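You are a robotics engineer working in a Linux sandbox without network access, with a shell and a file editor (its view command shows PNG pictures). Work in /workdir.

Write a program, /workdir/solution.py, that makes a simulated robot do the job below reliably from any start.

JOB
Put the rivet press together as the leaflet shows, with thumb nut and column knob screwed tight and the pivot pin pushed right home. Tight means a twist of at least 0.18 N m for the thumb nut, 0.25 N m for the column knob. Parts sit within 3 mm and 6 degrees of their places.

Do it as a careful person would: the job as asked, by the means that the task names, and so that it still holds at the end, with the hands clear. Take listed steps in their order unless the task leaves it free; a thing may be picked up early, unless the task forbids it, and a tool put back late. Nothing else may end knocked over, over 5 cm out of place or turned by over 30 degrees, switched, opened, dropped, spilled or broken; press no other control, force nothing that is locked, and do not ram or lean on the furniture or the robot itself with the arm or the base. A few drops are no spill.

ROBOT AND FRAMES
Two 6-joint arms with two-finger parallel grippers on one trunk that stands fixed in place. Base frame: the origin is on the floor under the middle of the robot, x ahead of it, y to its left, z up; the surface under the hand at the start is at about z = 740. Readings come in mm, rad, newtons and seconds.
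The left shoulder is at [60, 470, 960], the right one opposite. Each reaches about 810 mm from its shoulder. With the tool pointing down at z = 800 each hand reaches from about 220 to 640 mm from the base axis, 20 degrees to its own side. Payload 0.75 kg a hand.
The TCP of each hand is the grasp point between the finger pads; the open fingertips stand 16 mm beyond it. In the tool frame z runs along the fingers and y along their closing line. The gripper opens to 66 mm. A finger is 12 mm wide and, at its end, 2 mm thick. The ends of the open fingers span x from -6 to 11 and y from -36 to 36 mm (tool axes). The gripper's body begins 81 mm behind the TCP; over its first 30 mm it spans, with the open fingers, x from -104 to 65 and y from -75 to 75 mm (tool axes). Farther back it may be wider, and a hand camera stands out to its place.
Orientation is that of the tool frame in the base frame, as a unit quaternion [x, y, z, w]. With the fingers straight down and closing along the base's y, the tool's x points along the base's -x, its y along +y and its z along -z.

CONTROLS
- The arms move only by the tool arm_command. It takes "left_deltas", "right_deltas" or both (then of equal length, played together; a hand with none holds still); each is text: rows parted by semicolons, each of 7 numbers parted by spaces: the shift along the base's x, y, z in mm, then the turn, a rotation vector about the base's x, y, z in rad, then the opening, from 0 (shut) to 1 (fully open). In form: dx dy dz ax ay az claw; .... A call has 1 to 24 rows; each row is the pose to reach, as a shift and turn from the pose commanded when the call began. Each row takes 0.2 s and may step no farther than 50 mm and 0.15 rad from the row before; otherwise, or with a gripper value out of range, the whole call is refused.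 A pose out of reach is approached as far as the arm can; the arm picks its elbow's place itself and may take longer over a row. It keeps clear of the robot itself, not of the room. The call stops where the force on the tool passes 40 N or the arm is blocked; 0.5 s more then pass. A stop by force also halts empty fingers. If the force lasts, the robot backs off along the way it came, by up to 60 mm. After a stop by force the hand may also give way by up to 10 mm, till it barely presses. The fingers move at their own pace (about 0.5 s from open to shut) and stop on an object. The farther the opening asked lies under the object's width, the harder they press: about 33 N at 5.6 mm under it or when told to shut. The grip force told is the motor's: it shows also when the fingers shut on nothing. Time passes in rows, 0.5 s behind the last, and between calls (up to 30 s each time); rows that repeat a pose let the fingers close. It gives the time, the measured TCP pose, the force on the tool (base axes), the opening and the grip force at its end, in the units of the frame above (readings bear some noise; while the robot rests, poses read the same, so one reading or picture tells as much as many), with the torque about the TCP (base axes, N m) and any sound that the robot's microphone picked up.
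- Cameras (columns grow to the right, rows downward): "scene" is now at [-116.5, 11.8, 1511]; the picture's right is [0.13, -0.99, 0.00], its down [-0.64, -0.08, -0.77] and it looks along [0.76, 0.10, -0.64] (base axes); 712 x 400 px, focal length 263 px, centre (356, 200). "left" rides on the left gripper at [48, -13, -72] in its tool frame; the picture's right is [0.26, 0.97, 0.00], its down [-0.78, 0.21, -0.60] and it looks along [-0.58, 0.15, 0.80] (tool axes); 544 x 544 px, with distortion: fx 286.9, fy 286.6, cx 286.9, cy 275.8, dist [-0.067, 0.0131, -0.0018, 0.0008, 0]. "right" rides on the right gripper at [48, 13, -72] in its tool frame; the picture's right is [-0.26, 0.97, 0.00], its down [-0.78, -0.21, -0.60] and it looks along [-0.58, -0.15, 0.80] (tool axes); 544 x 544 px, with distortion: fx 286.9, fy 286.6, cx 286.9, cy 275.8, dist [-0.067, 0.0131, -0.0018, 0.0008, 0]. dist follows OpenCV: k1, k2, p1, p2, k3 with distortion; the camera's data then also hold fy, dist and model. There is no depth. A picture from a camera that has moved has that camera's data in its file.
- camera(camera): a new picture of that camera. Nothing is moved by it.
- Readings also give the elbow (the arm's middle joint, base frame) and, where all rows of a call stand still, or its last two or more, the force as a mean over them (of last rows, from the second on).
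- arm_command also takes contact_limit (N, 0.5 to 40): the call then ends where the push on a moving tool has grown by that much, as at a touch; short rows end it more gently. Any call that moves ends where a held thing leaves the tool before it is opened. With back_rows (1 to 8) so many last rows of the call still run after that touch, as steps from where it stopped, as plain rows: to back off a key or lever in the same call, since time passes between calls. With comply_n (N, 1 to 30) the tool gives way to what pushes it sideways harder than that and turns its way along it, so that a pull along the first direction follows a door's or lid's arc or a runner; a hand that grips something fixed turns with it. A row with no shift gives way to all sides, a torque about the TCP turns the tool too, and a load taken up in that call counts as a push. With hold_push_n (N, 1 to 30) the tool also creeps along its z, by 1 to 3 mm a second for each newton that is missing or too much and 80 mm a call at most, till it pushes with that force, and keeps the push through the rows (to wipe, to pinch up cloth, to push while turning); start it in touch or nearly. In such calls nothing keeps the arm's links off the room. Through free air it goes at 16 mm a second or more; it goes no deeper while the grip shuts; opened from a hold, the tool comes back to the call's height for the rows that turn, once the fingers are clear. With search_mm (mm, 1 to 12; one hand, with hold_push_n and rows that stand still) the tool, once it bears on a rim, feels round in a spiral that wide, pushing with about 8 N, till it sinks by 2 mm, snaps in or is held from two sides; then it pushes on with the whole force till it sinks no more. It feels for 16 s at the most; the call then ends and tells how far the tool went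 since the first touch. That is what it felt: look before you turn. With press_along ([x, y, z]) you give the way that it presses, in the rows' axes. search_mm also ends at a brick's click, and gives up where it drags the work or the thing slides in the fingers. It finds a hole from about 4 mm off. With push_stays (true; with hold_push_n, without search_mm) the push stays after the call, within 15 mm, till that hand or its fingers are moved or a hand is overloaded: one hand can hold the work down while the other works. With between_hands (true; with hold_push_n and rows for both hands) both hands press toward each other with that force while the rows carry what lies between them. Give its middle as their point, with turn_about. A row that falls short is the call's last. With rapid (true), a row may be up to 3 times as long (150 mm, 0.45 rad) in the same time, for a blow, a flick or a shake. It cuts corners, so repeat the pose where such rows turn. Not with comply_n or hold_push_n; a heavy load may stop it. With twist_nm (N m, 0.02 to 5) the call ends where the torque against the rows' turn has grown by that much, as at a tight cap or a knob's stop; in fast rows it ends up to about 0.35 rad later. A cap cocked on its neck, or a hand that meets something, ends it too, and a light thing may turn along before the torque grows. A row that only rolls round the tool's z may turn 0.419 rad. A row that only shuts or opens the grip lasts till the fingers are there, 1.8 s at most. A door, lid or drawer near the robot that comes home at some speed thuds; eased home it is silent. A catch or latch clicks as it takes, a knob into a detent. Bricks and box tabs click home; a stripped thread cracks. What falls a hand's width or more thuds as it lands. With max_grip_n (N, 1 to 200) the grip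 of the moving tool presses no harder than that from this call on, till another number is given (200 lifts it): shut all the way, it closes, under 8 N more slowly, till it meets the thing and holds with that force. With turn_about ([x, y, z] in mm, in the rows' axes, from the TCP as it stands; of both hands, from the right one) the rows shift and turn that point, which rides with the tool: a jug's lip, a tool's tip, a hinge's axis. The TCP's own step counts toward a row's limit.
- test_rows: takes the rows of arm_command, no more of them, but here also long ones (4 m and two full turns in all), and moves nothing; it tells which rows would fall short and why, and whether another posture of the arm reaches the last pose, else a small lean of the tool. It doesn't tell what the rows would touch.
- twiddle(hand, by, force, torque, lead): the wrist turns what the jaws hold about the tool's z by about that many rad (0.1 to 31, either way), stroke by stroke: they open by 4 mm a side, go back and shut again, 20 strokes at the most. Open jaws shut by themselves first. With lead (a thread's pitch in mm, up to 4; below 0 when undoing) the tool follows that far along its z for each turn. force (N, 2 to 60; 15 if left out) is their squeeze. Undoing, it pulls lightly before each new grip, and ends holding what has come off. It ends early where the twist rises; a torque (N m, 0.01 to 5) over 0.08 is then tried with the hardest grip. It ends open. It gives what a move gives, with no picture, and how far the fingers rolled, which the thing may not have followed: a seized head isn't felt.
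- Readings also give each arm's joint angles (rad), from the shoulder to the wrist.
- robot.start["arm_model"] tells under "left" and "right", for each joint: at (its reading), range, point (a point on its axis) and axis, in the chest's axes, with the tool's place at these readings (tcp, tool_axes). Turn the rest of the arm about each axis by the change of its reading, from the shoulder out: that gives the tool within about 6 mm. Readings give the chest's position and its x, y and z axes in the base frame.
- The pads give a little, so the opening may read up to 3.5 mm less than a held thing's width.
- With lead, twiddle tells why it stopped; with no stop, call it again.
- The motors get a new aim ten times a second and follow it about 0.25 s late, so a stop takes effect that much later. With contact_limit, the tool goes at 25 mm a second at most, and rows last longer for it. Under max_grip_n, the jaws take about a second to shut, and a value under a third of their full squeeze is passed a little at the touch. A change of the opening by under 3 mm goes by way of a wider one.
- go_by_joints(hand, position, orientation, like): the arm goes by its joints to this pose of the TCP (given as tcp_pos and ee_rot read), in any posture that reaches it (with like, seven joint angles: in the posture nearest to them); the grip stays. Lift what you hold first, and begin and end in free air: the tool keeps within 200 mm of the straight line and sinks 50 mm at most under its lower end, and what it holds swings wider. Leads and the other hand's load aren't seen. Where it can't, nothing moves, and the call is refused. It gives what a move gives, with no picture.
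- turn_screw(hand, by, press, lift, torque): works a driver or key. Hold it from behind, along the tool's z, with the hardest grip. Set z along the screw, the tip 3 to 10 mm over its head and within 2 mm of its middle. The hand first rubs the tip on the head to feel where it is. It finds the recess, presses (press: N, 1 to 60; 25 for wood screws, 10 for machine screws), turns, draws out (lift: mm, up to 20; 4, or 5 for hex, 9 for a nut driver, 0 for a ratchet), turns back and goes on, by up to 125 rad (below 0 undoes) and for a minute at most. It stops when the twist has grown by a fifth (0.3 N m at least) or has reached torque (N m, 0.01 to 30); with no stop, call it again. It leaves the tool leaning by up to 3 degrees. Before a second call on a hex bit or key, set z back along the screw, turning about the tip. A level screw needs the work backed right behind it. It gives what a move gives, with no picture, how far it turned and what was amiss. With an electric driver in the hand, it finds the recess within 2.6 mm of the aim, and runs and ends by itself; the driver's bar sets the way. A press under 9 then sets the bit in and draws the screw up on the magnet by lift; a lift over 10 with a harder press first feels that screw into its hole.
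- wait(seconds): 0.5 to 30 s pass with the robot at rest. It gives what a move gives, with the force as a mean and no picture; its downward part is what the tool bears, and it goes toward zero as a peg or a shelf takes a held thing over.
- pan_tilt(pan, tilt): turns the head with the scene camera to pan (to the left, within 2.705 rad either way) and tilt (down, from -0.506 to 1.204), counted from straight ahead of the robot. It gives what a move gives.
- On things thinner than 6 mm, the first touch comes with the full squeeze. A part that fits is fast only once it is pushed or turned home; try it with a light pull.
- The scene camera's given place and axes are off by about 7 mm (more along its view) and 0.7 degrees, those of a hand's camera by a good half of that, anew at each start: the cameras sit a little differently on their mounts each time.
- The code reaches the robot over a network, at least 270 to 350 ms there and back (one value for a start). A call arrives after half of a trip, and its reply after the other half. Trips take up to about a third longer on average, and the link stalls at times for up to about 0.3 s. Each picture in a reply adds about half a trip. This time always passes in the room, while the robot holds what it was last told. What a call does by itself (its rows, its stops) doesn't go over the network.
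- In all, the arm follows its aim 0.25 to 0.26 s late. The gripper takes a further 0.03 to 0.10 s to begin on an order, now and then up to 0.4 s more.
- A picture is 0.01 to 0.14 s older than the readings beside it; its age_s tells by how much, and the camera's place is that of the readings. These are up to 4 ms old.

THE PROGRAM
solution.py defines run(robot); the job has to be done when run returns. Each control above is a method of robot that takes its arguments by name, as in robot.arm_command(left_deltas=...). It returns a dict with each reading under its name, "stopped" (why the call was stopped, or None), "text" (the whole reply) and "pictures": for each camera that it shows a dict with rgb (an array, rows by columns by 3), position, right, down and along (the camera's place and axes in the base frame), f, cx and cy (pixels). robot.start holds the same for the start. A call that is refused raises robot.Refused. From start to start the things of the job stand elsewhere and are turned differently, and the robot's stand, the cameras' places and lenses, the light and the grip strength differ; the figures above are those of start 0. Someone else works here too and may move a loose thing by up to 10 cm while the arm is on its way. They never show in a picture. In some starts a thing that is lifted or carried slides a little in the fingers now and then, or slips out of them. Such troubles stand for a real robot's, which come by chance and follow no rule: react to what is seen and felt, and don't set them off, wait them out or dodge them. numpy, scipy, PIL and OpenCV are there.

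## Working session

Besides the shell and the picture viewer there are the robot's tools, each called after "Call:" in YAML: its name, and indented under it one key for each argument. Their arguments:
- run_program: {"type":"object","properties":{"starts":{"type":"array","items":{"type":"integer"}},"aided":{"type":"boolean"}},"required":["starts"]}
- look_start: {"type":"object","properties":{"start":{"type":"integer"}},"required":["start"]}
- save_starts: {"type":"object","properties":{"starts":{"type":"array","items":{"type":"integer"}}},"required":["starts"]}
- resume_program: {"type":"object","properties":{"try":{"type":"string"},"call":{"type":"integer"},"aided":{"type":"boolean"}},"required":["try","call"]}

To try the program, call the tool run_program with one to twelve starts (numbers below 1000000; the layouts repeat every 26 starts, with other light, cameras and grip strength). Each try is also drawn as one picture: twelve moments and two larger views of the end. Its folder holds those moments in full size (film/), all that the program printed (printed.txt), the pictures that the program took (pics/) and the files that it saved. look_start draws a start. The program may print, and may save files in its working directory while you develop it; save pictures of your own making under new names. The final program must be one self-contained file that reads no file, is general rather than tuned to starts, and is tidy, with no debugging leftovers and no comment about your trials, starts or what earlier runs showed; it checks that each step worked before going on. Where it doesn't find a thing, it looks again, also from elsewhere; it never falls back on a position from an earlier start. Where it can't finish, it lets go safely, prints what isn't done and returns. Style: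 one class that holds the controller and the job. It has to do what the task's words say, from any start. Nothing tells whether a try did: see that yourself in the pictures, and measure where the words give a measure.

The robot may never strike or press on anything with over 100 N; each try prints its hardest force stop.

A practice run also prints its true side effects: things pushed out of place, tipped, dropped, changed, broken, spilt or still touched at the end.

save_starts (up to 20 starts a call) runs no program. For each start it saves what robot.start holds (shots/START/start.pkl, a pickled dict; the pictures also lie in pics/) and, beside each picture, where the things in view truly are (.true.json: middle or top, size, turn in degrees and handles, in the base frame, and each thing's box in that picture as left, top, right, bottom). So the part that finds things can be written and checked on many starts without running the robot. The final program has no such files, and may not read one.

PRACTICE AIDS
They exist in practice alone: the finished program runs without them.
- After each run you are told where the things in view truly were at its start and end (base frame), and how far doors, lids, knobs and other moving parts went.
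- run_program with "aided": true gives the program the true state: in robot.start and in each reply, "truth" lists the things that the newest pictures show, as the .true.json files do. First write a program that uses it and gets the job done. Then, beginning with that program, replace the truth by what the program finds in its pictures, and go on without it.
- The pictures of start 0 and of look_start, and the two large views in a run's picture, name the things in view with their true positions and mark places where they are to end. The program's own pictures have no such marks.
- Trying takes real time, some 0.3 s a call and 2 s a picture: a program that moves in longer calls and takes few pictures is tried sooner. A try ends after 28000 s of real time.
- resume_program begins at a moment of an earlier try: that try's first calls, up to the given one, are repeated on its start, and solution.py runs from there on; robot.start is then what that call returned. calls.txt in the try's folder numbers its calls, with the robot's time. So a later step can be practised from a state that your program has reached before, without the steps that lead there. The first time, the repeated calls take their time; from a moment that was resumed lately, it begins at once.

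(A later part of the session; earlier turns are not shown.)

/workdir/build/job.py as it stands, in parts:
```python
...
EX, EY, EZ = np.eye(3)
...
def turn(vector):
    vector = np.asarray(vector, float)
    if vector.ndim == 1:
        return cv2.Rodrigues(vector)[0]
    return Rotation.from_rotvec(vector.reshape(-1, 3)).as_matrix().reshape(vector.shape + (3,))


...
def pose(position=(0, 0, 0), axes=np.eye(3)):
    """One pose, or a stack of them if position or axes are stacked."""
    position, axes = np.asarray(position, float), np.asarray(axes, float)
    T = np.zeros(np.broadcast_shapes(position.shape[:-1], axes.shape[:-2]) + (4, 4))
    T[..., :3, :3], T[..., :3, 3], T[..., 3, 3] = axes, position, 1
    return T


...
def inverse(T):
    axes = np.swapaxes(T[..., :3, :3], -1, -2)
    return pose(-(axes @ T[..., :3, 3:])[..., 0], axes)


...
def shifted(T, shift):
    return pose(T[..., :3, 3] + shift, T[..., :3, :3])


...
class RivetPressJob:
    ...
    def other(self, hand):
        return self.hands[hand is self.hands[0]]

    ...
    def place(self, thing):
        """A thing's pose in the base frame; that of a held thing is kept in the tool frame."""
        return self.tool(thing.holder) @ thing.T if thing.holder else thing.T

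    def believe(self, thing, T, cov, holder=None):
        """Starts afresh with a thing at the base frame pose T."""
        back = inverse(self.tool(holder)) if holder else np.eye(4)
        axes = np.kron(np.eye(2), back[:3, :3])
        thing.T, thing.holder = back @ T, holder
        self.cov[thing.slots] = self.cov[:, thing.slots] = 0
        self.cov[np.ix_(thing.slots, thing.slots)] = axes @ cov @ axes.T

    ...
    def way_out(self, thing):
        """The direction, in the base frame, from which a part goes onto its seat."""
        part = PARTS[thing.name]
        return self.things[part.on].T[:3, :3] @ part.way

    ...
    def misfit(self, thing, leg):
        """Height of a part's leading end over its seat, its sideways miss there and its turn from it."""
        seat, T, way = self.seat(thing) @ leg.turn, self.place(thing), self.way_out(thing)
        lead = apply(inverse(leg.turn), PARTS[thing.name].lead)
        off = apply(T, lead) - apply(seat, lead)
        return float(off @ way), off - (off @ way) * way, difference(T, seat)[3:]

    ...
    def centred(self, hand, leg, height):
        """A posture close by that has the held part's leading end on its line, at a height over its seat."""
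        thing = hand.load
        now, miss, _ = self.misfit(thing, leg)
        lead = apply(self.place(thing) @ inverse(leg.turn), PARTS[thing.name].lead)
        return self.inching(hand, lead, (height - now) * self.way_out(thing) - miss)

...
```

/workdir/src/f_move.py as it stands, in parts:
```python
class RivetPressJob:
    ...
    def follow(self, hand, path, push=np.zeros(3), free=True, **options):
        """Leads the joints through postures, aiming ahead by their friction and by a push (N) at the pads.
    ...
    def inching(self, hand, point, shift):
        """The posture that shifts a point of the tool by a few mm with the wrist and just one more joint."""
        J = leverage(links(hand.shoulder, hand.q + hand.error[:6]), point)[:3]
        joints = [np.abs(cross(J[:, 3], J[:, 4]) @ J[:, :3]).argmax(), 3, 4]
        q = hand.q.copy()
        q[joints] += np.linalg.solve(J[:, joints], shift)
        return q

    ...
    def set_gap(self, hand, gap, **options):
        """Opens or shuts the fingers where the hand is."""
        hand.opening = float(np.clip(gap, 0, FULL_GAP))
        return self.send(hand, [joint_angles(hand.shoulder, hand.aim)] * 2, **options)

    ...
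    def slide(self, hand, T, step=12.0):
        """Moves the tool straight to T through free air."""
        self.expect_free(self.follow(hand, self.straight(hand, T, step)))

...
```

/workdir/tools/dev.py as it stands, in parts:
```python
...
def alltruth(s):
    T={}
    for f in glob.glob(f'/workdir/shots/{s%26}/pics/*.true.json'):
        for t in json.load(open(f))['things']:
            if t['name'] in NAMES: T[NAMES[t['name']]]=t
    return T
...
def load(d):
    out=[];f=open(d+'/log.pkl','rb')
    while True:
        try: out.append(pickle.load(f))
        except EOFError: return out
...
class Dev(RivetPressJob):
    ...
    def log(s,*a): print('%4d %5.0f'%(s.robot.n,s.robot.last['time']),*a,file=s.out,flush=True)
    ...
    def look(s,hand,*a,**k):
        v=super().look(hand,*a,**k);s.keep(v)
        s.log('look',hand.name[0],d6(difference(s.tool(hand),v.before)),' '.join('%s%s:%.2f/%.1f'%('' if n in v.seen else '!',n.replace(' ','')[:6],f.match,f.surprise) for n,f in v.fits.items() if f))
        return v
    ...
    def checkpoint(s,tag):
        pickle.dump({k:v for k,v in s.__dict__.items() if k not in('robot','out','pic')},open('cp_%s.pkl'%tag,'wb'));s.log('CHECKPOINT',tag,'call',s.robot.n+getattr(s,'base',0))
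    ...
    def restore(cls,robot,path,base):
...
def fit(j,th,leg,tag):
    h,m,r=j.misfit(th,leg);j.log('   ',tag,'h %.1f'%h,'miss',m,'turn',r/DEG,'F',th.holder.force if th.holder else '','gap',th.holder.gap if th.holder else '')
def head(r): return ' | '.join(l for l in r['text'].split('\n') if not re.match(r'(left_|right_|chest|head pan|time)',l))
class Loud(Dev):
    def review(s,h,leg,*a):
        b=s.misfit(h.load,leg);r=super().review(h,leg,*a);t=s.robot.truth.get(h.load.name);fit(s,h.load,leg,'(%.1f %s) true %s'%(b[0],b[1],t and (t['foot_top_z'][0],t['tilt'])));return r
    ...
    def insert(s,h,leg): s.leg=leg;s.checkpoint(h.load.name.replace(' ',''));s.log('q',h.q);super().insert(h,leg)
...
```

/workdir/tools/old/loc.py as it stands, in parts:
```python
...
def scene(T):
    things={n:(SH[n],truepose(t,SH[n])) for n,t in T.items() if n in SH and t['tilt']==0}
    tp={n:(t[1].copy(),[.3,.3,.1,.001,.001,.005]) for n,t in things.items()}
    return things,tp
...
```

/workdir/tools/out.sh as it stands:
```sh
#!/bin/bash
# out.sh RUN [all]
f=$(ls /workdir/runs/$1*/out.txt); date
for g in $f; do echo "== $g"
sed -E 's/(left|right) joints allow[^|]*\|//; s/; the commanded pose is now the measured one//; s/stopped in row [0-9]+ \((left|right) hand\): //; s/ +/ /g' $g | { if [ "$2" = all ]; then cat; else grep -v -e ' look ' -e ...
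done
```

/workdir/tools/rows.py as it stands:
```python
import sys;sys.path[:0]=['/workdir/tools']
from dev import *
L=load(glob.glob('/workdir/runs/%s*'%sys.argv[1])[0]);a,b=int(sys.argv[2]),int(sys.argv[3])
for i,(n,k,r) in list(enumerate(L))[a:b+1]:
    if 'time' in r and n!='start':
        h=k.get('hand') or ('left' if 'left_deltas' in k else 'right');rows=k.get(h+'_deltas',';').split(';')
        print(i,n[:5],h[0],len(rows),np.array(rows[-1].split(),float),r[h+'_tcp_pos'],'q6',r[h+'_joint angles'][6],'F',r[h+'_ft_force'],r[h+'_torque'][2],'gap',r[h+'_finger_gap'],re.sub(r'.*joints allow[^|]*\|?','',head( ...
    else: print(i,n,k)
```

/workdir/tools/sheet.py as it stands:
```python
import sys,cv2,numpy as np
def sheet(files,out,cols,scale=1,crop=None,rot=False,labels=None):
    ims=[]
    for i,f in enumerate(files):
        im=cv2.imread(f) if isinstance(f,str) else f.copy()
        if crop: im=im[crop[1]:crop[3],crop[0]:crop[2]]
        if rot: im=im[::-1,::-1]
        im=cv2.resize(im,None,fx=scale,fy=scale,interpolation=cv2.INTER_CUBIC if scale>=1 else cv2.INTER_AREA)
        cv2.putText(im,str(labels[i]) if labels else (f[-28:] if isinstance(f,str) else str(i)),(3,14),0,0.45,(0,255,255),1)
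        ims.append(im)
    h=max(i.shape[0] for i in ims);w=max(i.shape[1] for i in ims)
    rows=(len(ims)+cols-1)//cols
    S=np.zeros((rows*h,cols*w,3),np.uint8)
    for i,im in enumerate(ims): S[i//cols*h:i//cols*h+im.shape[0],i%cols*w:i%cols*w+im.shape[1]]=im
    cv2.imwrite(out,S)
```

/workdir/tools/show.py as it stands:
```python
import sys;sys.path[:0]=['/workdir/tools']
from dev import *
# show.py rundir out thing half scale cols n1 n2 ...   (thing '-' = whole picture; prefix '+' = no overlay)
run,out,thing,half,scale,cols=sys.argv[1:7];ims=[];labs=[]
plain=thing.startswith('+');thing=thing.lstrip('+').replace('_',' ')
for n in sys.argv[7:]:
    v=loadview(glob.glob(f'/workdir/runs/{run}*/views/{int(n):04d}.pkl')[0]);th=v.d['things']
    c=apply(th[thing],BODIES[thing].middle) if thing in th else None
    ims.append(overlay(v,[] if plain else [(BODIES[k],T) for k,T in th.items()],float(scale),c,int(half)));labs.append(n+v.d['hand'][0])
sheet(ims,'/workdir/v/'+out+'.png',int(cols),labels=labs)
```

```bash
cd /workdir && tools/out.sh 038
```

```text
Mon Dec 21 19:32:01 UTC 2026
== /workdir/runs/038_start10/out.txt
 1 516 PICK spring r w21 ->(346,94) up2 tilt42
 9 532 gap 21.0 inhand [2.0 1.0 1.6 | -0.5 -0.9 -0.1] F [ 4. 5.3 -3.3]
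 14 556 watch from [132. 93.8 46.5] 19.2s
 14 556 CHECKPOINT spring call 241
 14 556 q [ 1.3 1. 0.8 -0.8 1.3 -1.7]
 16 556 (11.3 [ 1.1 -1.1 0. ]) true (867.0, 3) h 11.4 miss [ 1.1 -1. 0. ] turn [-0.7 0.9 -0.2] F [ 0. -0.5 -0.2] gap 21.0
 20 561 (5.3 [1. 0.3 0. ]) true (861.0, 2) h 5.0 miss [0.9 0.2 0. ] turn [-0.6 0.8 -0.1] F [-2.5 -6.7 -0.1] gap 21.0
 21 564 pressed h 0.4 miss [-0.5 -0.1 -0. ] turn [-1. 1.2 -0.2] F [-3. -8.6 0.2] gap 21.0
 23 564 (0.4 [-0.5 -0.1 -0. ]) true (857.0, 2) h -0.4 miss [-0.1 0. -0. ] turn [-0.5 0.7 -0.1] F [-3. -8.6 0.2] gap 21.0
 23 564 rim 3 True
 26 568 (-0.5 [-0. -0.2 0. ]) true (857.0, 3) h -0.7 miss [-0. -0.1 -0. ] turn [-0.1 0.1 -0.2] F [ 2.9 10.5 6.3] gap 21.0
 26 568 home True
 31 575 done h 2.6 miss [-0.8 -0.5 -0. ] turn [ 0. -1.4 0. ] F gap 
 31 575 CHECKPOINT spring_done call 258
 33 585 PICK ram r w24 ->(348,94) up2 tilt61
 43 609 gap 24.2 inhand [-0.6 0.8 1.4 | 0.5 -0.9 -0.1] F [ 3.6 0.3 -3.4]
 49 634 watch from [ 81.6 140. 50.9] 14.9s
 49 634 CHECKPOINT ram call 276
 49 634 q [ 1.4 0.9 0.8 -1.1 1.4 -1.7]
 51 634 (84.9 [-0.5 -1.8 0. ]) true (891.0, 2) h 86.0 miss [-0.8 -2. 0. ] turn [-0.3 0.4 0.1] F [-0.6 -2. -0.9] gap 24.2
 56 640 (79.0 [-0.2 0.1 -0. ]) true (884.0, 3) h 79.2 miss [ 0.2 -0. 0. ] turn [-1. -0.3 -0. ] F [-0.9 -3.8 -1.4] gap 24.2
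 57 644 pressed h 70.6 miss [-1.8 -0.8 -0. ] turn [-1.6 0.4 -0. ] F [-1. -4.6 -0.7] gap 24.2
 59 644 (70.6 [-1.8 -0.8 -0. ]) true (875.0, 3) h 70.5 miss [-3.2 -0.5 -0.1] turn [-1.4 1.5 -0.1] F [-1. -4.6 -0.7] gap 24.2
 61 644 (70.5 [-3.2 -0.5 -0.1]) true (875.0, 3) h 70.2 miss [-3.4 -0.5 -0.1] turn [-1.5 1.7 -0.3] F [-1. -4.6 -0.7] gap 24.2
 61 644 rim 77 False
 64 650 (82.4 [-5.1 -0.8 -0.1]) true (888.0, 3) h 83.4 miss [-5.6 -1.6 -0.1] turn [-2.6 2.3 -0.1] F [ 0.4 -1.8 -4.4] gap 24.2
 69 656 (79.4 [-0.9 -0.8 -0. ]) true (884.0, 2) h 79.2 miss [ 1.4 -0.2 0. ] turn [-0.3 -0.5 -0.2] F [-0.1 2.4 -1.4] gap 24.2
 70 659 pressed h 73.6 miss [-0.7 0.4 -0. ] turn [-0.1 0.2 0.1] F [-0.2 -4.1 -1.2] gap 24.2
 72 659 (73.6 [-0.7 0.4 -0. ]) true (878.0, 2) h 73.4 miss [-0.5 0.6 -0. ] turn [ 0.2 -0. 0.1] F [-0.2 -4.1 -1.2] gap 24.2
 72 659 rim 77 True
 74 666 pressed h 41.8 miss [-0.7 -0.3 -0. ] turn [0.1 0.4 0. ] F [-0.5 -5.5 -0.5] gap 24.2
 75 672 rubbed h 38.3 miss [-1.2 0.9 -0. ] turn [0.2 0.6 0.2] F [0.8 3.7 0.2] gap 24.2
 77 672 (38.3 [-1.2 0.9 -0. ]) true (843.0, 2) h 38.0 miss [-1.6 -0.7 -0. ] turn [-1.3 1.1 0.1] F [0.8 3.7 0.2] gap 24.2
 77 672 rim 42 True
 80 677 (0.5 [-0.4 -0.8 -0. ]) true (806.0, 2) h 0.1 miss [ 0.1 -1.4 0. ] turn [-0.7 -0.2 0. ] F [-1.6 -1.5 2.4] gap 24.2
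 80 677 home True
 85 684 done h 0.1 miss [-0.3 -1. 0. ] turn [-0.6 0.2 -0.1] F gap 
 85 684 CHECKPOINT ram_done call 312
 87 693 PICK lever r w14 ->(270,-76) up0 tilt10
 97 716 gap 13.4 inhand [-2.3 -1.3 -0.1 | -0.3 -0.4 -0.9] F [ 1.5 0.4 -4.7]
 106 736 PICK lever l w14 ->(315,110) up2 tilt2
 115 754 gap 13.7 inhand [1.7 2.3 -3.4 | 5.2 0.6 0.9] F [-0.2 0.3 -5.2]
 119 769 watch from [ -62.6 -190.9 58.1] 10.3s
 119 769 CHECKPOINT lever call 346
 119 769 q [-0.9 0.5 1.3 0. 1.5 -0.4]
 121 769 (35.3 [-0.9 0.6 -0. ]) true (908.0, 6) h 35.9 miss [-2.1 1. -0.1] turn [ 0. -1.2 -0.4] F [ 3. -3.8 -2. ] gap 13.7
 126 775 (25.7 [-1.6 0.3 -0. ]) true (903.0, 4) h 25.6 miss [-1.7 0.3 -0. ] turn [ 0.1 0.1 -0.3] F [-1.3 1.7 -3. ] gap 13.7
 127 779 pressed h 25.1 miss [ 0.7 -1. 0. ] turn [-0.2 -0.4 -0.3] F [-1.6 1.6 1.9] gap 13.7
 128 785 rubbed h 17.8 miss [-1. 1.1 -0. ] turn [0.6 0.5 0.1] F [-2.3 2.5 -2.3] gap 13.6
 130 785 (17.8 [-1. 1.1 -0. ]) true (883.0, 11) h 23.0 miss [ 0.7 -0.2 0. ] turn [-3.1 -4.8 -0.3] F [-2.3 2.5 -2.3] gap 13.6
 131 792 rubbed h 16.1 miss [-0.1 -0. -0. ] turn [-2.6 -4.2 -0.3] F [ 1.6 -1.8 -1.2] gap 13.6
 133 792 (16.1 [-0.1 -0. -0. ]) true (878.0, 10) h 16.2 miss [ 0.2 -0. 0. ] turn [-3.5 -5.1 -0.3] F [ 1.6 -1.8 -1.2] gap 13.6
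 133 792 rim 24 True
 136 796 (1.9 [0.4 0.4 0. ]) true (883.0, 2) h 1.0 miss [0.6 0.2 0. ] turn [-1.8 -1. 0. ] F [-4. 6.7 2.7] gap 13.6
 136 796 home True
 141 803 done h 0.9 miss [ 0.4 -0.3 0. ] turn [-0.4 -1.2 -0.4] F gap 
 141 803 CHECKPOINT lever_done call 368
 142 809 PICK pin r w17 ->(388,98) up90 tilt20
 150 823 gap 16.4 inhand [1.0 0.1 -0.7 | 0.7 0.9 0.1] F [-1.2 -0.7 -2.7]
 153 834 watch from [-150.8 167.2 127.1] 8.1s
 153 834 CHECKPOINT pin call 380
 153 834 q [ 1. 0.5 1.3 -0. 0.9 -0.1]
 155 834 (50.0 [-2. 1. 1.2]) true (893.0, 90) h 49.6 miss [-2.3 1.1 1.3] turn [-0. 0.4 0.3] F [-0.9 -3.7 0.1] gap 16.4
 160 840 (41.2 [-0.1 0.1 0.8]) true (890.0, 92) h 40.9 miss [ 0.1 -0. 0.7] turn [ 2.2 -0. -0.8] F [-1.2 -1. 0.5] gap 16.4
 161 844 pressed h 38.0 miss [ 0.4 -0.2 0.8] turn [ 2.8 -0.5 -0.8] F [-1.9 -2.4 -0.4] gap 16.4
 162 850 rubbed h 37.8 miss [-0.4 0.2 -1.1] turn [ 2.6 -0.7 -0.5] F [-1.5 -2.9 1.2] gap 16.3
 164 850 (37.8 [-0.4 0.2 -1.1]) true (888.0, 92) h 38.3 miss [-1.2 0.6 -1.6] turn [ 1.8 -0.2 0.6] F [-1.5 -2.9 1.2] gap 16.3
 165 857 rubbed h 36.1 miss [-0.2 0.1 5.6] turn [ 2.3 -1.2 0.7] F [ 1.9 5. -1.8] gap 16.1
 167 857 (36.1 [-0.2 0.1 5.6]) true (891.0, 87) h 36.1 miss [-0.5 0.3 1.7] turn [-2. 0.6 0.7] F [ 1.9 5. -1.8] gap 16.1
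 167 857 rim 38 True
 169 863 pressed h 28.9 miss [-0.4 0.2 1.8] turn [ 0.9 -0.9 0.1] F [-1.3 -2. 0.2] gap 16.1
 170 868 rubbed h 28.0 miss [-0.4 0.2 -1.7] turn [ 0.6 -1.5 0.6] F [-0.9 -0.8 0.7] gap 16.2
 172 868 (28.0 [-0.4 0.2 -1.7]) true (888.0, 94) h 28.0 miss [-0.6 0.3 1.1] turn [ 3.2 -2.7 0.9] F [-0.9 -0.8 0.7] gap 16.2
 173 876 rubbed h 26.7 miss [-0.3 0.2 -0.8] turn [ 3. -3.2 1.2] F [-2.1 -1.5 0.6] gap 16.2
 175 876 (26.7 [-0.3 0.2 -0.8]) true (886.0, 96) h 27.1 miss [-0.8 0.4 1.5] turn [ 5.2 -4.3 1.7] F [-2.1 -1.5 0.6] gap 16.2
 175 876 rim 29 True
 177 883 pressed h 12.6 miss [-0.4 0.2 0.8] turn [ 1. -0.4 0. ] F [-1.3 0.4 0.4] gap 16.2
 178 888 rubbed h 11.3 miss [-0.5 0.2 -0.1] turn [ 1.2 -0.9 0.3] F [-2.9 -0.2 5.2] gap 16.2
 180 888 (11.3 [-0.5 0.2 -0.1]) true (889.0, 93) h 10.9 miss [-0.5 0.2 0.9] turn [ 1.9 -1.3 0.4] F [-2.9 -0.2 5.2] gap 16.2
 180 888 rim 14 True
 183 892 (0.5 [-0.5 0.2 0.8]) true (891.0, 90) h 0.3 miss [-0.8 0.4 0. ] turn [-0.6 -0.2 0.3] F [-5.5 -9.9 -0.9] gap 16.2
 183 892 home True
 188 899 done h 0.6 miss [-0.1 0. 0.2] turn [ 0.3 -0.2 -0.5] F gap 
 188 899 CHECKPOINT pin_done call 415
```

View /workdir/runs/038_start10/film.png

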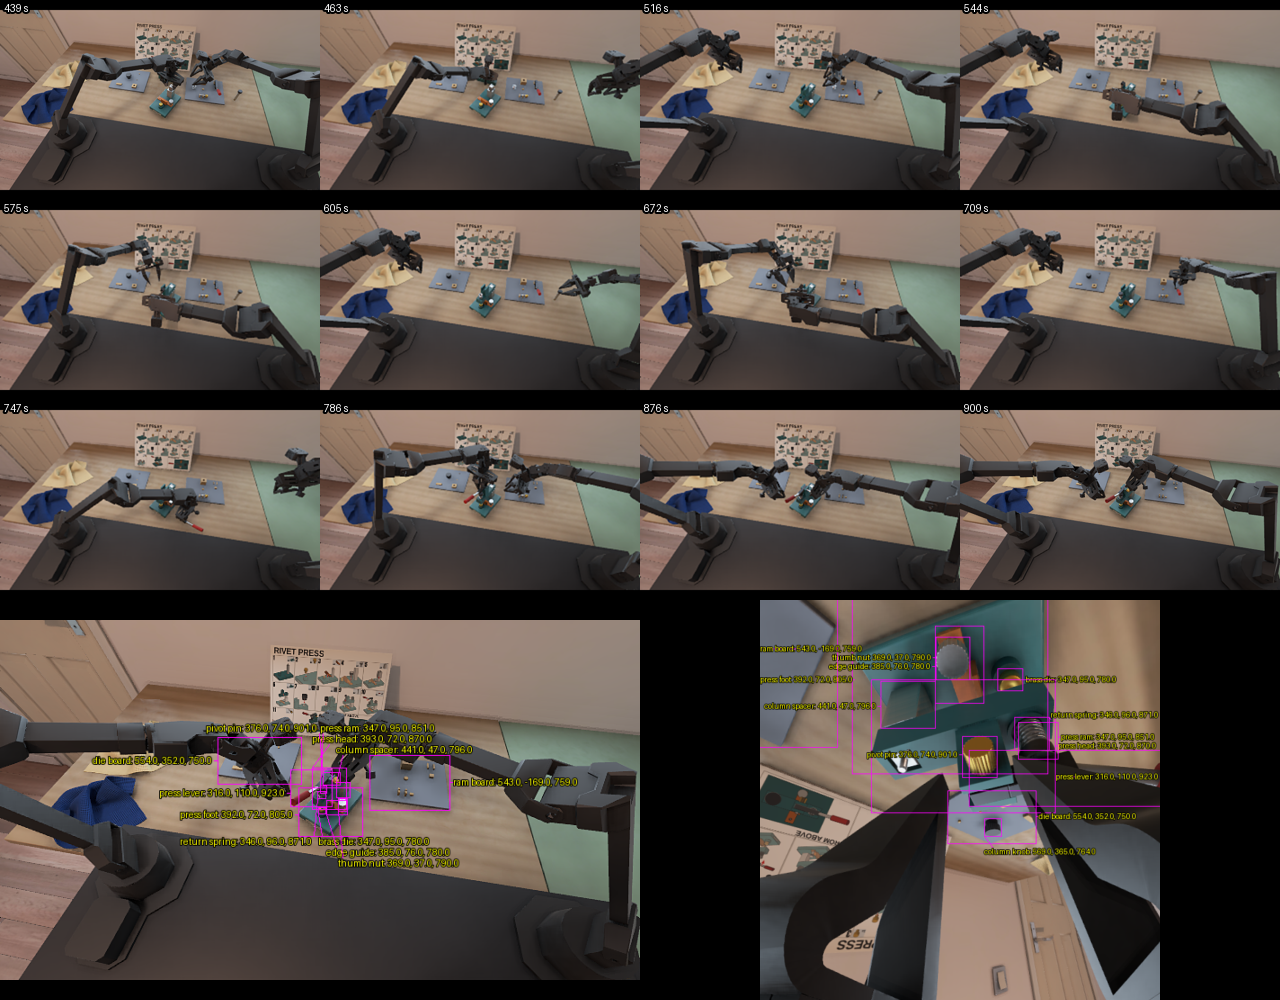

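```bash
cd /workdir
python3 tools/show.py 038 pin head 130 2 2 187 188 132 133; python3 tools/rows.py 038 160 188 | cut -c1-170; ls runs/038_start10; tail -5 runs/038_start10/calls.txt
```

```text
160 camera {'camera': 'left'}
161 arm_c r 5 [ 1.5  4.2 -0.6  0.  -0.  -0.   0. ] [349.4, 15.7, 911.7] q6 -0.129 F [-1.9, -2.4, -0.4] 0.0 gap 16.4 
162 arm_c r 24 [ 0.5 -2.  -0.3 -0.  -0.   0.   0. ] [349.0, 16.1, 909.9] q6 -0.133 F [-1.5, -2.9, 1.2] -0.01 gap 16.3 
163 camera {'camera': 'right'}
164 camera {'camera': 'left'}
165 arm_c r 24 [ 3.1  0.5 24.8  0.  -0.   0.   0. ] [350.9, 17.6, 916.2] q6 -0.126 F [1.9, 5.0, -1.8] 0.04 gap 16.1 
166 camera {'camera': 'right'}
167 camera {'camera': 'left'}
168 arm_c r 5 [-0.8  2.1 -3.3  0.  -0.  -0.   0. ] [351.0, 19.7, 913.4] q6 -0.113 F [2.3, 5.9, 0.2] 0.06 gap 16.1 
169 arm_c r 5 [  1.4   6.8 -20.9  -0.    0.    0.    0. ] [353.0, 23.9, 913.0] q6 -0.112 F [-1.3, -2.0, 0.2] 0.0 gap 16.1 
170 arm_c r 24 [ 1.4 -2.  -0.1 -0.  -0.   0.   0. ] [353.7, 24.6, 909.6] q6 -0.119 F [-0.9, -0.8, 0.7] 0.02 gap 16.2 
171 camera {'camera': 'right'}
172 camera {'camera': 'left'}
173 arm_c r 24 [ 1.9 -0.  -2.7 -0.  -0.   0.   0. ] [354.7, 25.6, 907.8] q6 -0.117 F [-2.1, -1.5, 0.6] 0.01 gap 16.2 
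174 camera {'camera': 'right'}
175 camera {'camera': 'left'}
176 arm_c r 11 [ 5.8  9.8  5.9 -0.1  0.1 -0.   0. ] [359.1, 34.0, 913.5] q6 -0.082 F [-5.6, -5.7, -0.2] 0.08 gap 16.2 
177 arm_c r 5 [ 1.9  5.  -2.7  0.  -0.   0.   0. ] [361.6, 39.5, 912.6] q6 -0.086 F [-1.3, 0.4, 0.4] 0.07 gap 16.2 
178 arm_c r 24 [ 0.4 -2.  -2.5 -0.  -0.   0.   0. ] [362.2, 40.6, 911.4] q6 -0.089 F [-2.9, -0.2, 5.2] 0.08 gap 16.2 
179 camera {'camera': 'right'}
180 camera {'camera': 'left'}
181 arm_c r 6 [ 2.6 16.2  6.8 -0.   0.  -0.   0. ] [367.2, 50.4, 913.9] q6 -0.075 F [-5.5, -9.9, -0.9] 0.02 gap 16.2 
182 camera {'camera': 'right'}
183 camera {'camera': 'left'}
184 arm_c r 1 [-0.3 -2.1  9.3  0.  -0.   0.   0. ] [367.1, 50.1, 913.2] q6 -0.077 F [2.7, 3.5, 1.2] 0.0 gap 16.2 
185 arm_c r 2 [ 0.   0.   0.   0.  -0.   0.   0.5] [367.3, 49.9, 913.2] q6 -0.077 F [1.9, 3.4, 0.8] -0.04 gap 30.2 
186 arm_c r 8 [-10.4 -15.6  43.6   0.   -0.   -0.    0.5] [359.6, 36.5, 945.8] q6 -0.077 F [3.9, 5.9, 0.4] 0.0 gap 30.2 
187 camera {'camera': 'right'}
188 camera {'camera': 'left'}
calls.txt
cp_lever.pkl
cp_lever_done.pkl
cp_pin.pkl
cp_pin_done.pkl
cp_ram.pkl
cp_ram_done.pkl
cp_spring.pkl
cp_spring_done.pkl
film
film.png
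log.pkl
out.txt
pics
printed.txt
solution.py
views
411 894.9 s arm_command
412 896.4 s arm_command
413 898.8 s arm_command
414 899.2 s camera
415 900.1 s camera
```

View /workdir/v/pin.png

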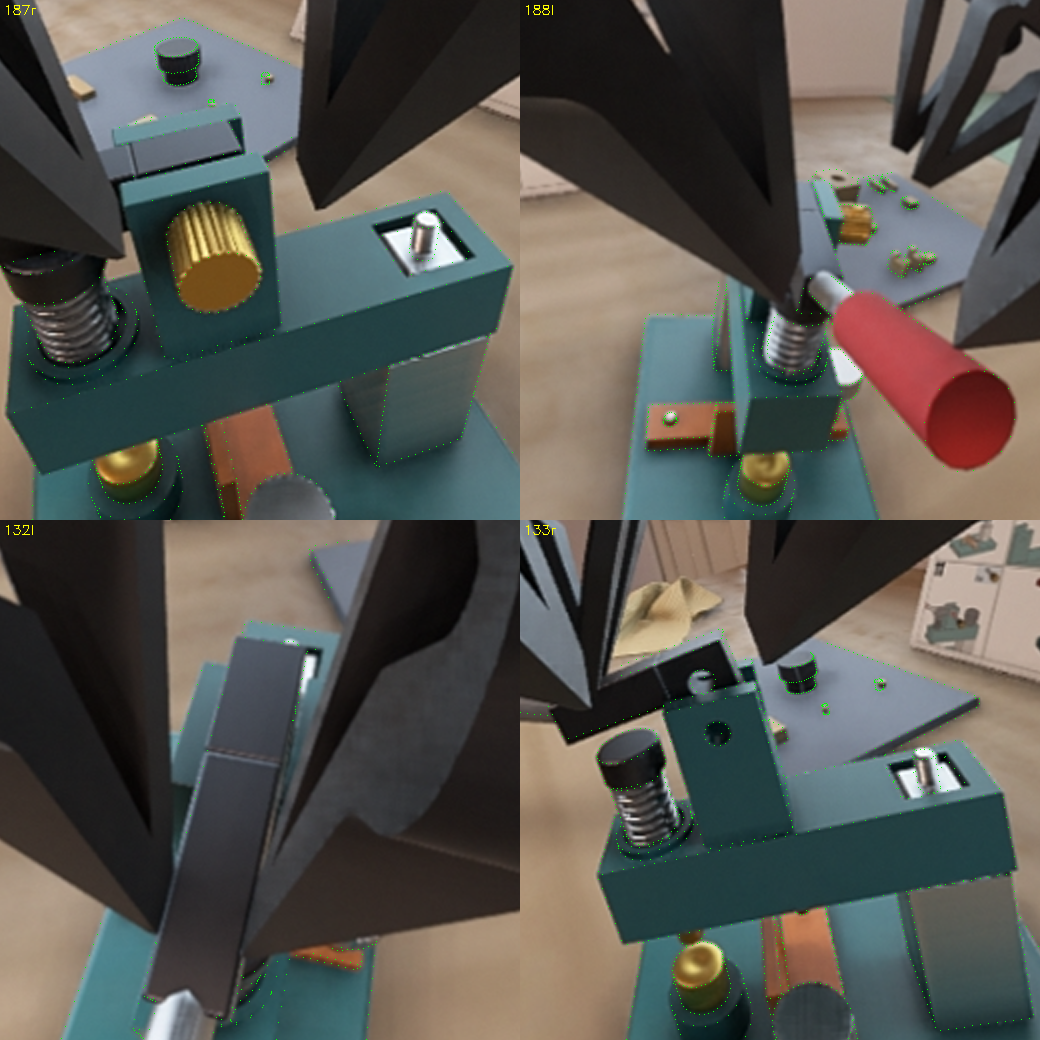

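```bash
cd /workdir && python3 - <<'E'
import sys;sys.path[:0]=['/workdir/tools']
from dev import *
import collections
for d in sorted(glob.glob('runs/0[23]*')):
    try: L=load(d)
    except Exception as e: continue
    for i,(n,k,r) in enumerate(L):
        for l in r.get('text','').split('\n'):
            if re.search('sound|click|thud|hear|crack',l): print(d,i,l[:150])
print(json.load(open(glob.glob('shots/10/pics/*scene.true.json')[0])).keys())
T=alltruth(10);print(T['pin']);print(T['knob'])
E
cat > solution.py <<'E'
import sys;sys.path[:0]=['/workdir/tools']
from dev import *
def run(robot):
    j=Loud.restore(robot,'/workdir/runs/038_start10/cp_pin.pkl',380)
    try:
        th=j.things['pin'];leg=j.leg;h=leg.hand;way=j.way_out(th)
        j.insert(h,leg)
        def go(height,f):
            j.follow(h,[j.centred(h,leg,height)]*3,f*way,free=False);j.log('FORCE',f,head(j.robot.last)[:100],j.robot.last[h.name+'_mean force'] if h.name+'_mean force' in j.robot.last else '');j.review(h,leg);j.log('   pin',j.robot.truth['pin']['centre'],'head',j.robot.truth['head']['centre'],j.robot.truth['head']['tilt'])
        for f in(4,8,12):
            go(-1,-f);go(j.misfit(th,leg)[0]+1,1)
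    except Exception: j.log(traceback.format_exc());j.checkpoint("fail")
E
```

```text
runs/032_start10 33 heard: thud
dict_keys(['time_s', 'things'])
{'name': 'pivot pin', 'centre': [478.0, -159.0, 765.0], 'size': [18.0, 18.0, 54.0], 'yaw': 156.0, 'tilt': 90, 'foot_top_z': [756.0, 774.0]}
{'name': 'column knob', 'centre': [569.0, 365.0, 764.0], 'size': [38.0, 38.0, 30.0], 'yaw': 52.0, 'tilt': 0, 'foot_top_z': [749.0, 779.0], 'box': [331, 281, 360, 314]}
```

Call:
resume_program:
  try: "038_start10"
  call: 380
  aided: true

```text
start 10: the program ran to its end; ended at 947 s after 58 calls; force stops 0; side effects: press pin is still touched; picture: runs/039_start10/film.png
truly, at the start (base frame, mm): press foot middle [392.0, 72.0, 805.0], turned -117.0 degrees; brass die middle [408.0, 409.0, 754.0], turned 76.0 degrees; edge guide middle [383.0, 278.0, 756.0], turned -150.0 degrees; column spacer middle [467.0, 459.0, 781.0], turned -45.0 degrees; press head middle [607.0, 81.0, 784.0], turned -12.0 degrees; return spring middle [543.0, -99.0, 762.0], turned 127.0 degrees; press ram middle [496.0, -362.0, 785.0], turned -4.0 degrees; press lever middle [543.0, -245.0, 785.0], turned -90.0 degrees; pivot pin middle [478.0, -159.0, 765.0], turned 156.0 degrees; thumb nut middle [512.0, 250.0, 767.0], turned 138.0 degrees; column knob middle [569.0, 365.0, 764.0], turned 52.0 degrees; die board middle [554.0, 352.0, 750.0], turned -91.0 degrees; ram board middle [543.0, -170.0, 759.0], turned -90.0 degrees; leaflet middle [802.0, 151.0, 873.0], turned -89.0 degrees
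truly, at the end (base frame, mm): press foot middle [392.0, 72.0, 805.0], turned -117.0 degrees; brass die middle [347.0, 95.0, 780.0], turned 34.0 degrees; edge guide middle [385.0, 76.0, 780.0], turned -116.0 degrees; column spacer middle [441.0, 47.0, 796.0], turned -27.0 degrees; press head middle [393.0, 72.0, 871.0], turned -117.0 degrees; return spring middle [347.0, 97.0, 871.0], turned 138.0 degrees; press ram middle [347.0, 96.0, 852.0], turned -100.0 degrees; press lever middle [317.0, 112.0, 924.0], turned -117.0 degrees; pivot pin middle [365.0, 52.0, 899.0], turned 119.0 degrees; thumb nut middle [369.0, 37.0, 790.0], turned -16.0 degrees; column knob middle [569.0, 365.0, 764.0], turned 52.0 degrees; ram board middle [542.0, -169.0, 759.0], turned -90.0 degrees; die board middle [554.0, 352.0, 750.0], turned -91.0 degrees
```

```bash
cd /workdir && tools/out.sh 039
```

```text
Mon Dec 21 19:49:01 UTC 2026
== /workdir/runs/039_start10/out.txt
 0 832 CHECKPOINT pin call 380
 0 832 q [ 1. 0.5 1.3 -0. 0.9 -0.1]
 2 832 (49.7 [-2.1 1. 1.9]) true (894.0, 90) h 48.5 miss [-3. 1.5 3. ] turn [0.3 0. 0.9] F [-2.2 -4.3 -1.6] gap 16.4
 7 840 (42.2 [-1. 0.5 -1.6]) true (888.0, 92) h 42.0 miss [-1.2 0.6 -1.8] turn [ 2.2 0.7 -0.5] F [ 0.2 -0.5 0.5] gap 16.4
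 8 843 pressed h 36.7 miss [-0.5 0.2 1.1] turn [ 3.2 -0.4 -0.4] F [-0.9 -1. 0.9] gap 16.4
 9 849 rubbed h 35.6 miss [-0. 0. 0.1] turn [ 3. -1.1 0. ] F [-0.3 -0.7 0. ] gap 16.3
 11 849 (35.6 [-0. 0. 0.1]) true (888.0, 93) h 35.6 miss [-0.2 0.1 0.9] turn [ 3. -1.2 0.4] F [-0.3 -0.7 0. ] gap 16.3
 11 849 rim 38 True
 13 855 pressed h 29.1 miss [-0.2 0.1 0.2] turn [ 0.6 -0.8 -0.3] F [-3.6 -5.4 0.1] gap 16.3
 14 860 rubbed h 28.7 miss [-0.3 0.2 -1.7] turn [ 0.3 -1.3 -0.1] F [-1.7 -2.7 0.2] gap 16.3
 16 860 (28.7 [-0.3 0.2 -1.7]) true (888.0, 94) h 28.7 miss [-0.1 0.1 0.2] turn [ 2.5 -2.2 -0.5] F [-1.7 -2.7 0.2] gap 16.3
 17 868 rubbed h 28.4 miss [-0.1 0. -2.8] turn [ 2.2 -2.6 0.1] F [-1.7 -2.5 2.1] gap 16.3
 19 868 (28.4 [-0.1 0. -2.8]) true (885.0, 97) h 29.0 miss [-0.3 0.1 0.9] turn [ 5.6 -4.5 0.8] F [-1.7 -2.5 2.1] gap 16.3
 19 868 rim 29 False
 22 872 (50.2 [-0.6 0.3 0.2]) true (885.0, 97) h 50.2 miss [-0.6 0.3 0.7] turn [ 5.5 -4.6 0.7] F [ 4. 6.2 -1. ] gap 16.3
 27 879 (41.3 [ 0.9 -0.4 0.5]) true (888.0, 92) h 41.1 miss [ 0.6 -0.3 0.2] turn [ 1.7 -1.6 0.3] F [-1. -2.3 0.6] gap 16.3
 28 882 pressed h 37.5 miss [-0.6 0.3 -0.2] turn [ 2.6 -1.5 0.2] F [-2.5 -4.9 1. ] gap 16.3
 29 888 rubbed h 37.8 miss [-2. 1. -0.3] turn [ 2.4 -1.6 0.8] F [-2.2 -2.8 -1. ] gap 16.3
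 31 888 (37.8 [-2. 1. -0.3]) true (888.0, 92) h 38.1 miss [-2.2 1.1 -0.7] turn [ 1.7 -1.3 1.6] F [-2.2 -2.8 -1. ] gap 16.3
 32 895 rubbed h 37.6 miss [ 0.2 -0.1 -0.1] turn [ 1.4 -2.3 1.5] F [-0.2 0.1 -1.9] gap 16.3
 34 895 (37.6 [ 0.2 -0.1 -0.1]) true (888.0, 93) h 37.8 miss [-0.1 0.1 -0.2] turn [ 1.1 -2.1 1.9] F [-0.2 0.1 -1.9] gap 16.3
 34 895 rim 38 False
 37 899 (49.7 [ 0. -0. -1.8]) true (887.0, 93) h 49.3 miss [ 0.1 -0.1 -1.2] turn [ 1.4 -2.3 1.9] F [ 3.6 7.3 -0.3] gap 16.3
 42 905 (42.1 [ 0.5 -0.3 -0.5]) true (888.0, 93) h 41.8 miss [ 0.5 -0.2 -0.2] turn [ 2.2 -0.8 -0.7] F [-0.7 -2.4 0.2] gap 16.3
 43 909 pressed h 36.9 miss [-0.1 0.1 1.1] turn [ 3.6 -1.1 -0.7] F [-0.3 -0.7 0.9] gap 16.3
 44 914 rubbed h 35.3 miss [-0.9 0.4 -1.1] turn [ 3.9 -1.1 -0.8] F [ 0.6 -0.1 0.4] gap 16.3
 46 914 (35.3 [-0.9 0.4 -1.1]) true (885.0, 96) h 35.7 miss [-0.3 0.1 0.5] turn [ 5.5 -2. -1.7] F [ 0.6 -0.1 0.4] gap 16.3
 46 914 rim 38 True
 48 921 pressed h 28.3 miss [-0.5 0.3 0.2] turn [ 1.3 -0.8 0.2] F [-2.3 -3. 0. ] gap 16.3
 49 927 rubbed h 26.2 miss [ 0. -0. -1.7] turn [ 1.5 -1.1 0.3] F [-1. -0.6 1.7] gap 16.3
 51 927 (26.2 [ 0. -0. -1.7]) true (887.0, 95) h 25.8 miss [-0.1 0.1 1.1] turn [ 4.5 -2.6 0.3] F [-1. -0.6 1.7] gap 16.3
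 51 927 rim 29 True
 53 933 pressed h 13.9 miss [-0.1 0. -0.2] turn [ 0.9 -0.7 0.1] F [-3.3 -7.7 0.7] gap 16.3
 54 939 rubbed h 12.9 miss [-0.1 0. 0.4] turn [ 0.9 -1. 0.1] F [-1.4 -1. 0.1] gap 16.3
 56 939 (12.9 [-0.1 0. 0.4]) true (890.0, 91) h 12.8 miss [-0.2 0.1 0.5] turn [ 0.6 -0.9 0.2] F [-1.4 -1. 0.1] gap 16.3
 57 946 rubbed h 16.0 miss [ 0.1 -0. -9.3] turn [-0.5 -0.4 0.3] F [-2.4 -2.5 6. ] gap 16.3
 58 946 Traceback (most recent call last):
 File "solution.py", line 7, in run
 j.insert(h,leg)
 ~~~~~~~~^^^^^^^
 File "/workdir/tools/dev.py", line 124, in insert
 def insert(s,h,leg): s.leg=leg;s.checkpoint(h.load.name.replace(' ',''));s.log('q',h.q);super().insert(h,leg)
 ~~~~~~~~~~~~~~^^^^^^^
 File "/workdir/build/job.py", line 1468, in insert
 if (all(self.pass_rim(hand, leg, rim) for rim in part.rims)
 ~~~^^^^^^^^^^^^^^^^^^^^^^^^^^^^^^^^^^^^^^^^^^^^^^^^^^^^
 File "/workdir/build/job.py", line 1468, in <genexpr>
 if (all(self.pass_rim(hand, leg, rim) for rim in part.rims)
 ~~~~~~~~~~~~~^^^^^^^^^^^^^^^^
 File "/workdir/tools/dev.py", line 123, in pass_rim
 def pass_rim(s,h,leg,rim): r=super().pass_rim(h,leg,rim);s.log('rim',rim,r);return r
 ~~~~~~~~~~~~~~~~^^^^^^^^^^^
 File "/workdir/build/job.py", line 1455, in pass_rim
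 if self.review(hand, leg) < under and norm(self.misfit(thing, leg)[1]) < 2.5:
 ~~~~~~~~~~~^^^^^^^^^^^
 File "/workdir/tools/dev.py", line 122, in review
 b=s.misfit(h.load,leg);r=super().review(h,leg,*a);t=s.robot.truth.get(h.load.name);fit(s,h.load,leg,'(%.1f %s) true %s'%(b[0],b[1],t and (t['foot_top_z'][0],t['tilt'])));return r
 ~~~~~~~~~~~~~~^^^^^^^^^^
 File "/workdir/build/job.py", line 1397, in review
 self.check_load(hand)
 ~~~~~~~~~~~~~~~^^^^^^
 File "/workdir/build/job.py", line 1329, in check_load
 raise Setback("it is not in the hand")
job.Setback: it is not in the hand

 58 946 CHECKPOINT fail call 438
```

```bash
cd /workdir
cat > solution.py <<'E'
import sys;sys.path[:0]=['/workdir/tools']
from dev import *
def run(robot):
    j=Loud.restore(robot,'/workdir/runs/038_start10/cp_pin_done.pkl',415)
    try:
        th=j.things['pin'];leg=j.leg;h=leg.hand;way=j.way_out(th)
        j.look(h);j.look(j.other(h));fit(j,th,leg,'start')
        T=th.T@inverse(leg.turn)@leg.turn@leg.grip
        j.slide(h,T@pose(-12*EZ),6);j.slide(h,shifted(T,1*way),3);j.set_gap(h,0)
        j.believe(th,th.T,np.zeros((6,6)),h);h.load=th;j.review(h,leg)
        def go(d,f):
            j.follow(h,[j.inching(h,j.place(th)[:3,3],d*way)]*4,f*way,free=False);j.log('MOVE',d,'FORCE',f,head(j.robot.last)[:100],'%.1f'%(h.force@way));j.review(h,leg);j.log('   pin',j.robot.truth['pin']['centre'],'head',j.robot.truth['head']['centre'],j.robot.truth['head']['tilt'])
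        go(1,1);go(1,3)
        for f in(3,7,11):
            go(-j.misfit(th,leg)[0]-.5,-f);go(1,1);go(1,3)
    except Exception: j.log(traceback.format_exc());j.checkpoint("fail")
E
```

```text
(no output)
```

Call:
resume_program:
  try: "038_start10"
  call: 415
  aided: true

```text
start 10: the program ran to its end; ended at 909 s after 6 calls; force stops 0; side effects: none; picture: runs/040_start10/film.png
truly, at the start (base frame, mm): press foot middle [392.0, 72.0, 805.0], turned -117.0 degrees; brass die middle [408.0, 409.0, 754.0], turned 76.0 degrees; edge guide middle [383.0, 278.0, 756.0], turned -150.0 degrees; column spacer middle [467.0, 459.0, 781.0], turned -45.0 degrees; press head middle [607.0, 81.0, 784.0], turned -12.0 degrees; return spring middle [543.0, -99.0, 762.0], turned 127.0 degrees; press ram middle [496.0, -362.0, 785.0], turned -4.0 degrees; press lever middle [543.0, -245.0, 785.0], turned -90.0 degrees; pivot pin middle [478.0, -159.0, 765.0], turned 156.0 degrees; thumb nut middle [512.0, 250.0, 767.0], turned 138.0 degrees; column knob middle [569.0, 365.0, 764.0], turned 52.0 degrees; die board middle [554.0, 352.0, 750.0], turned -91.0 degrees; ram board middle [543.0, -170.0, 759.0], turned -90.0 degrees; leaflet middle [802.0, 151.0, 873.0], turned -89.0 degrees
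truly, at the end (base frame, mm): press foot middle [392.0, 72.0, 805.0], turned -117.0 degrees; brass die middle [347.0, 95.0, 780.0], turned 34.0 degrees; edge guide middle [385.0, 76.0, 780.0], turned -116.0 degrees; column spacer middle [441.0, 47.0, 796.0], turned -26.0 degrees; press head middle [393.0, 72.0, 871.0], turned -117.0 degrees; return spring middle [345.0, 95.0, 871.0], turned 146.0 degrees; press ram middle [347.0, 95.0, 851.0], turned -95.0 degrees; press lever middle [316.0, 111.0, 923.0], turned -117.0 degrees; pivot pin middle [259.0, -9.0, 747.0], turned -140.0 degrees; thumb nut middle [369.0, 37.0, 790.0], turned -16.0 degrees; ram board middle [542.0, -169.0, 759.0], turned -90.0 degrees; die board middle [554.0, 352.0, 750.0], turned -91.0 degrees
```

```bash
cd /workdir && tools/out.sh 040
```

```text
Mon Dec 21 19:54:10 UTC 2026
== /workdir/runs/040_start10/out.txt
 2 898 start h 0.6 miss [-0.1 0. 0.2] turn [ 0.3 -0.1 -0.4] F gap 
 6 908 Traceback (most recent call last):
 File "solution.py", line 10, in run
 j.believe(th,th.T,np.zeros((6,6)),h);h.load=th;j.review(h,leg)
 ~~~~~~~~^^^^^^^
 File "/workdir/tools/dev.py", line 122, in review
 b=s.misfit(h.load,leg);r=super().review(h,leg,*a);t=s.robot.truth.get(h.load.name);fit(s,h.load,leg,'(%.1f %s) true %s'%(b[0],b[1],t and (t['foot_top_z'][0],t['tilt'])));return r
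 ~~~~~~~~~~~~~~^^^^^^^^^^
 File "/workdir/build/job.py", line 1397, in review
 self.check_load(hand)
 ~~~~~~~~~~~~~~~^^^^^^
 File "/workdir/build/job.py", line 1329, in check_load
 raise Setback("it is not in the hand")
job.Setback: it is not in the hand

 6 908 CHECKPOINT fail call 421
```

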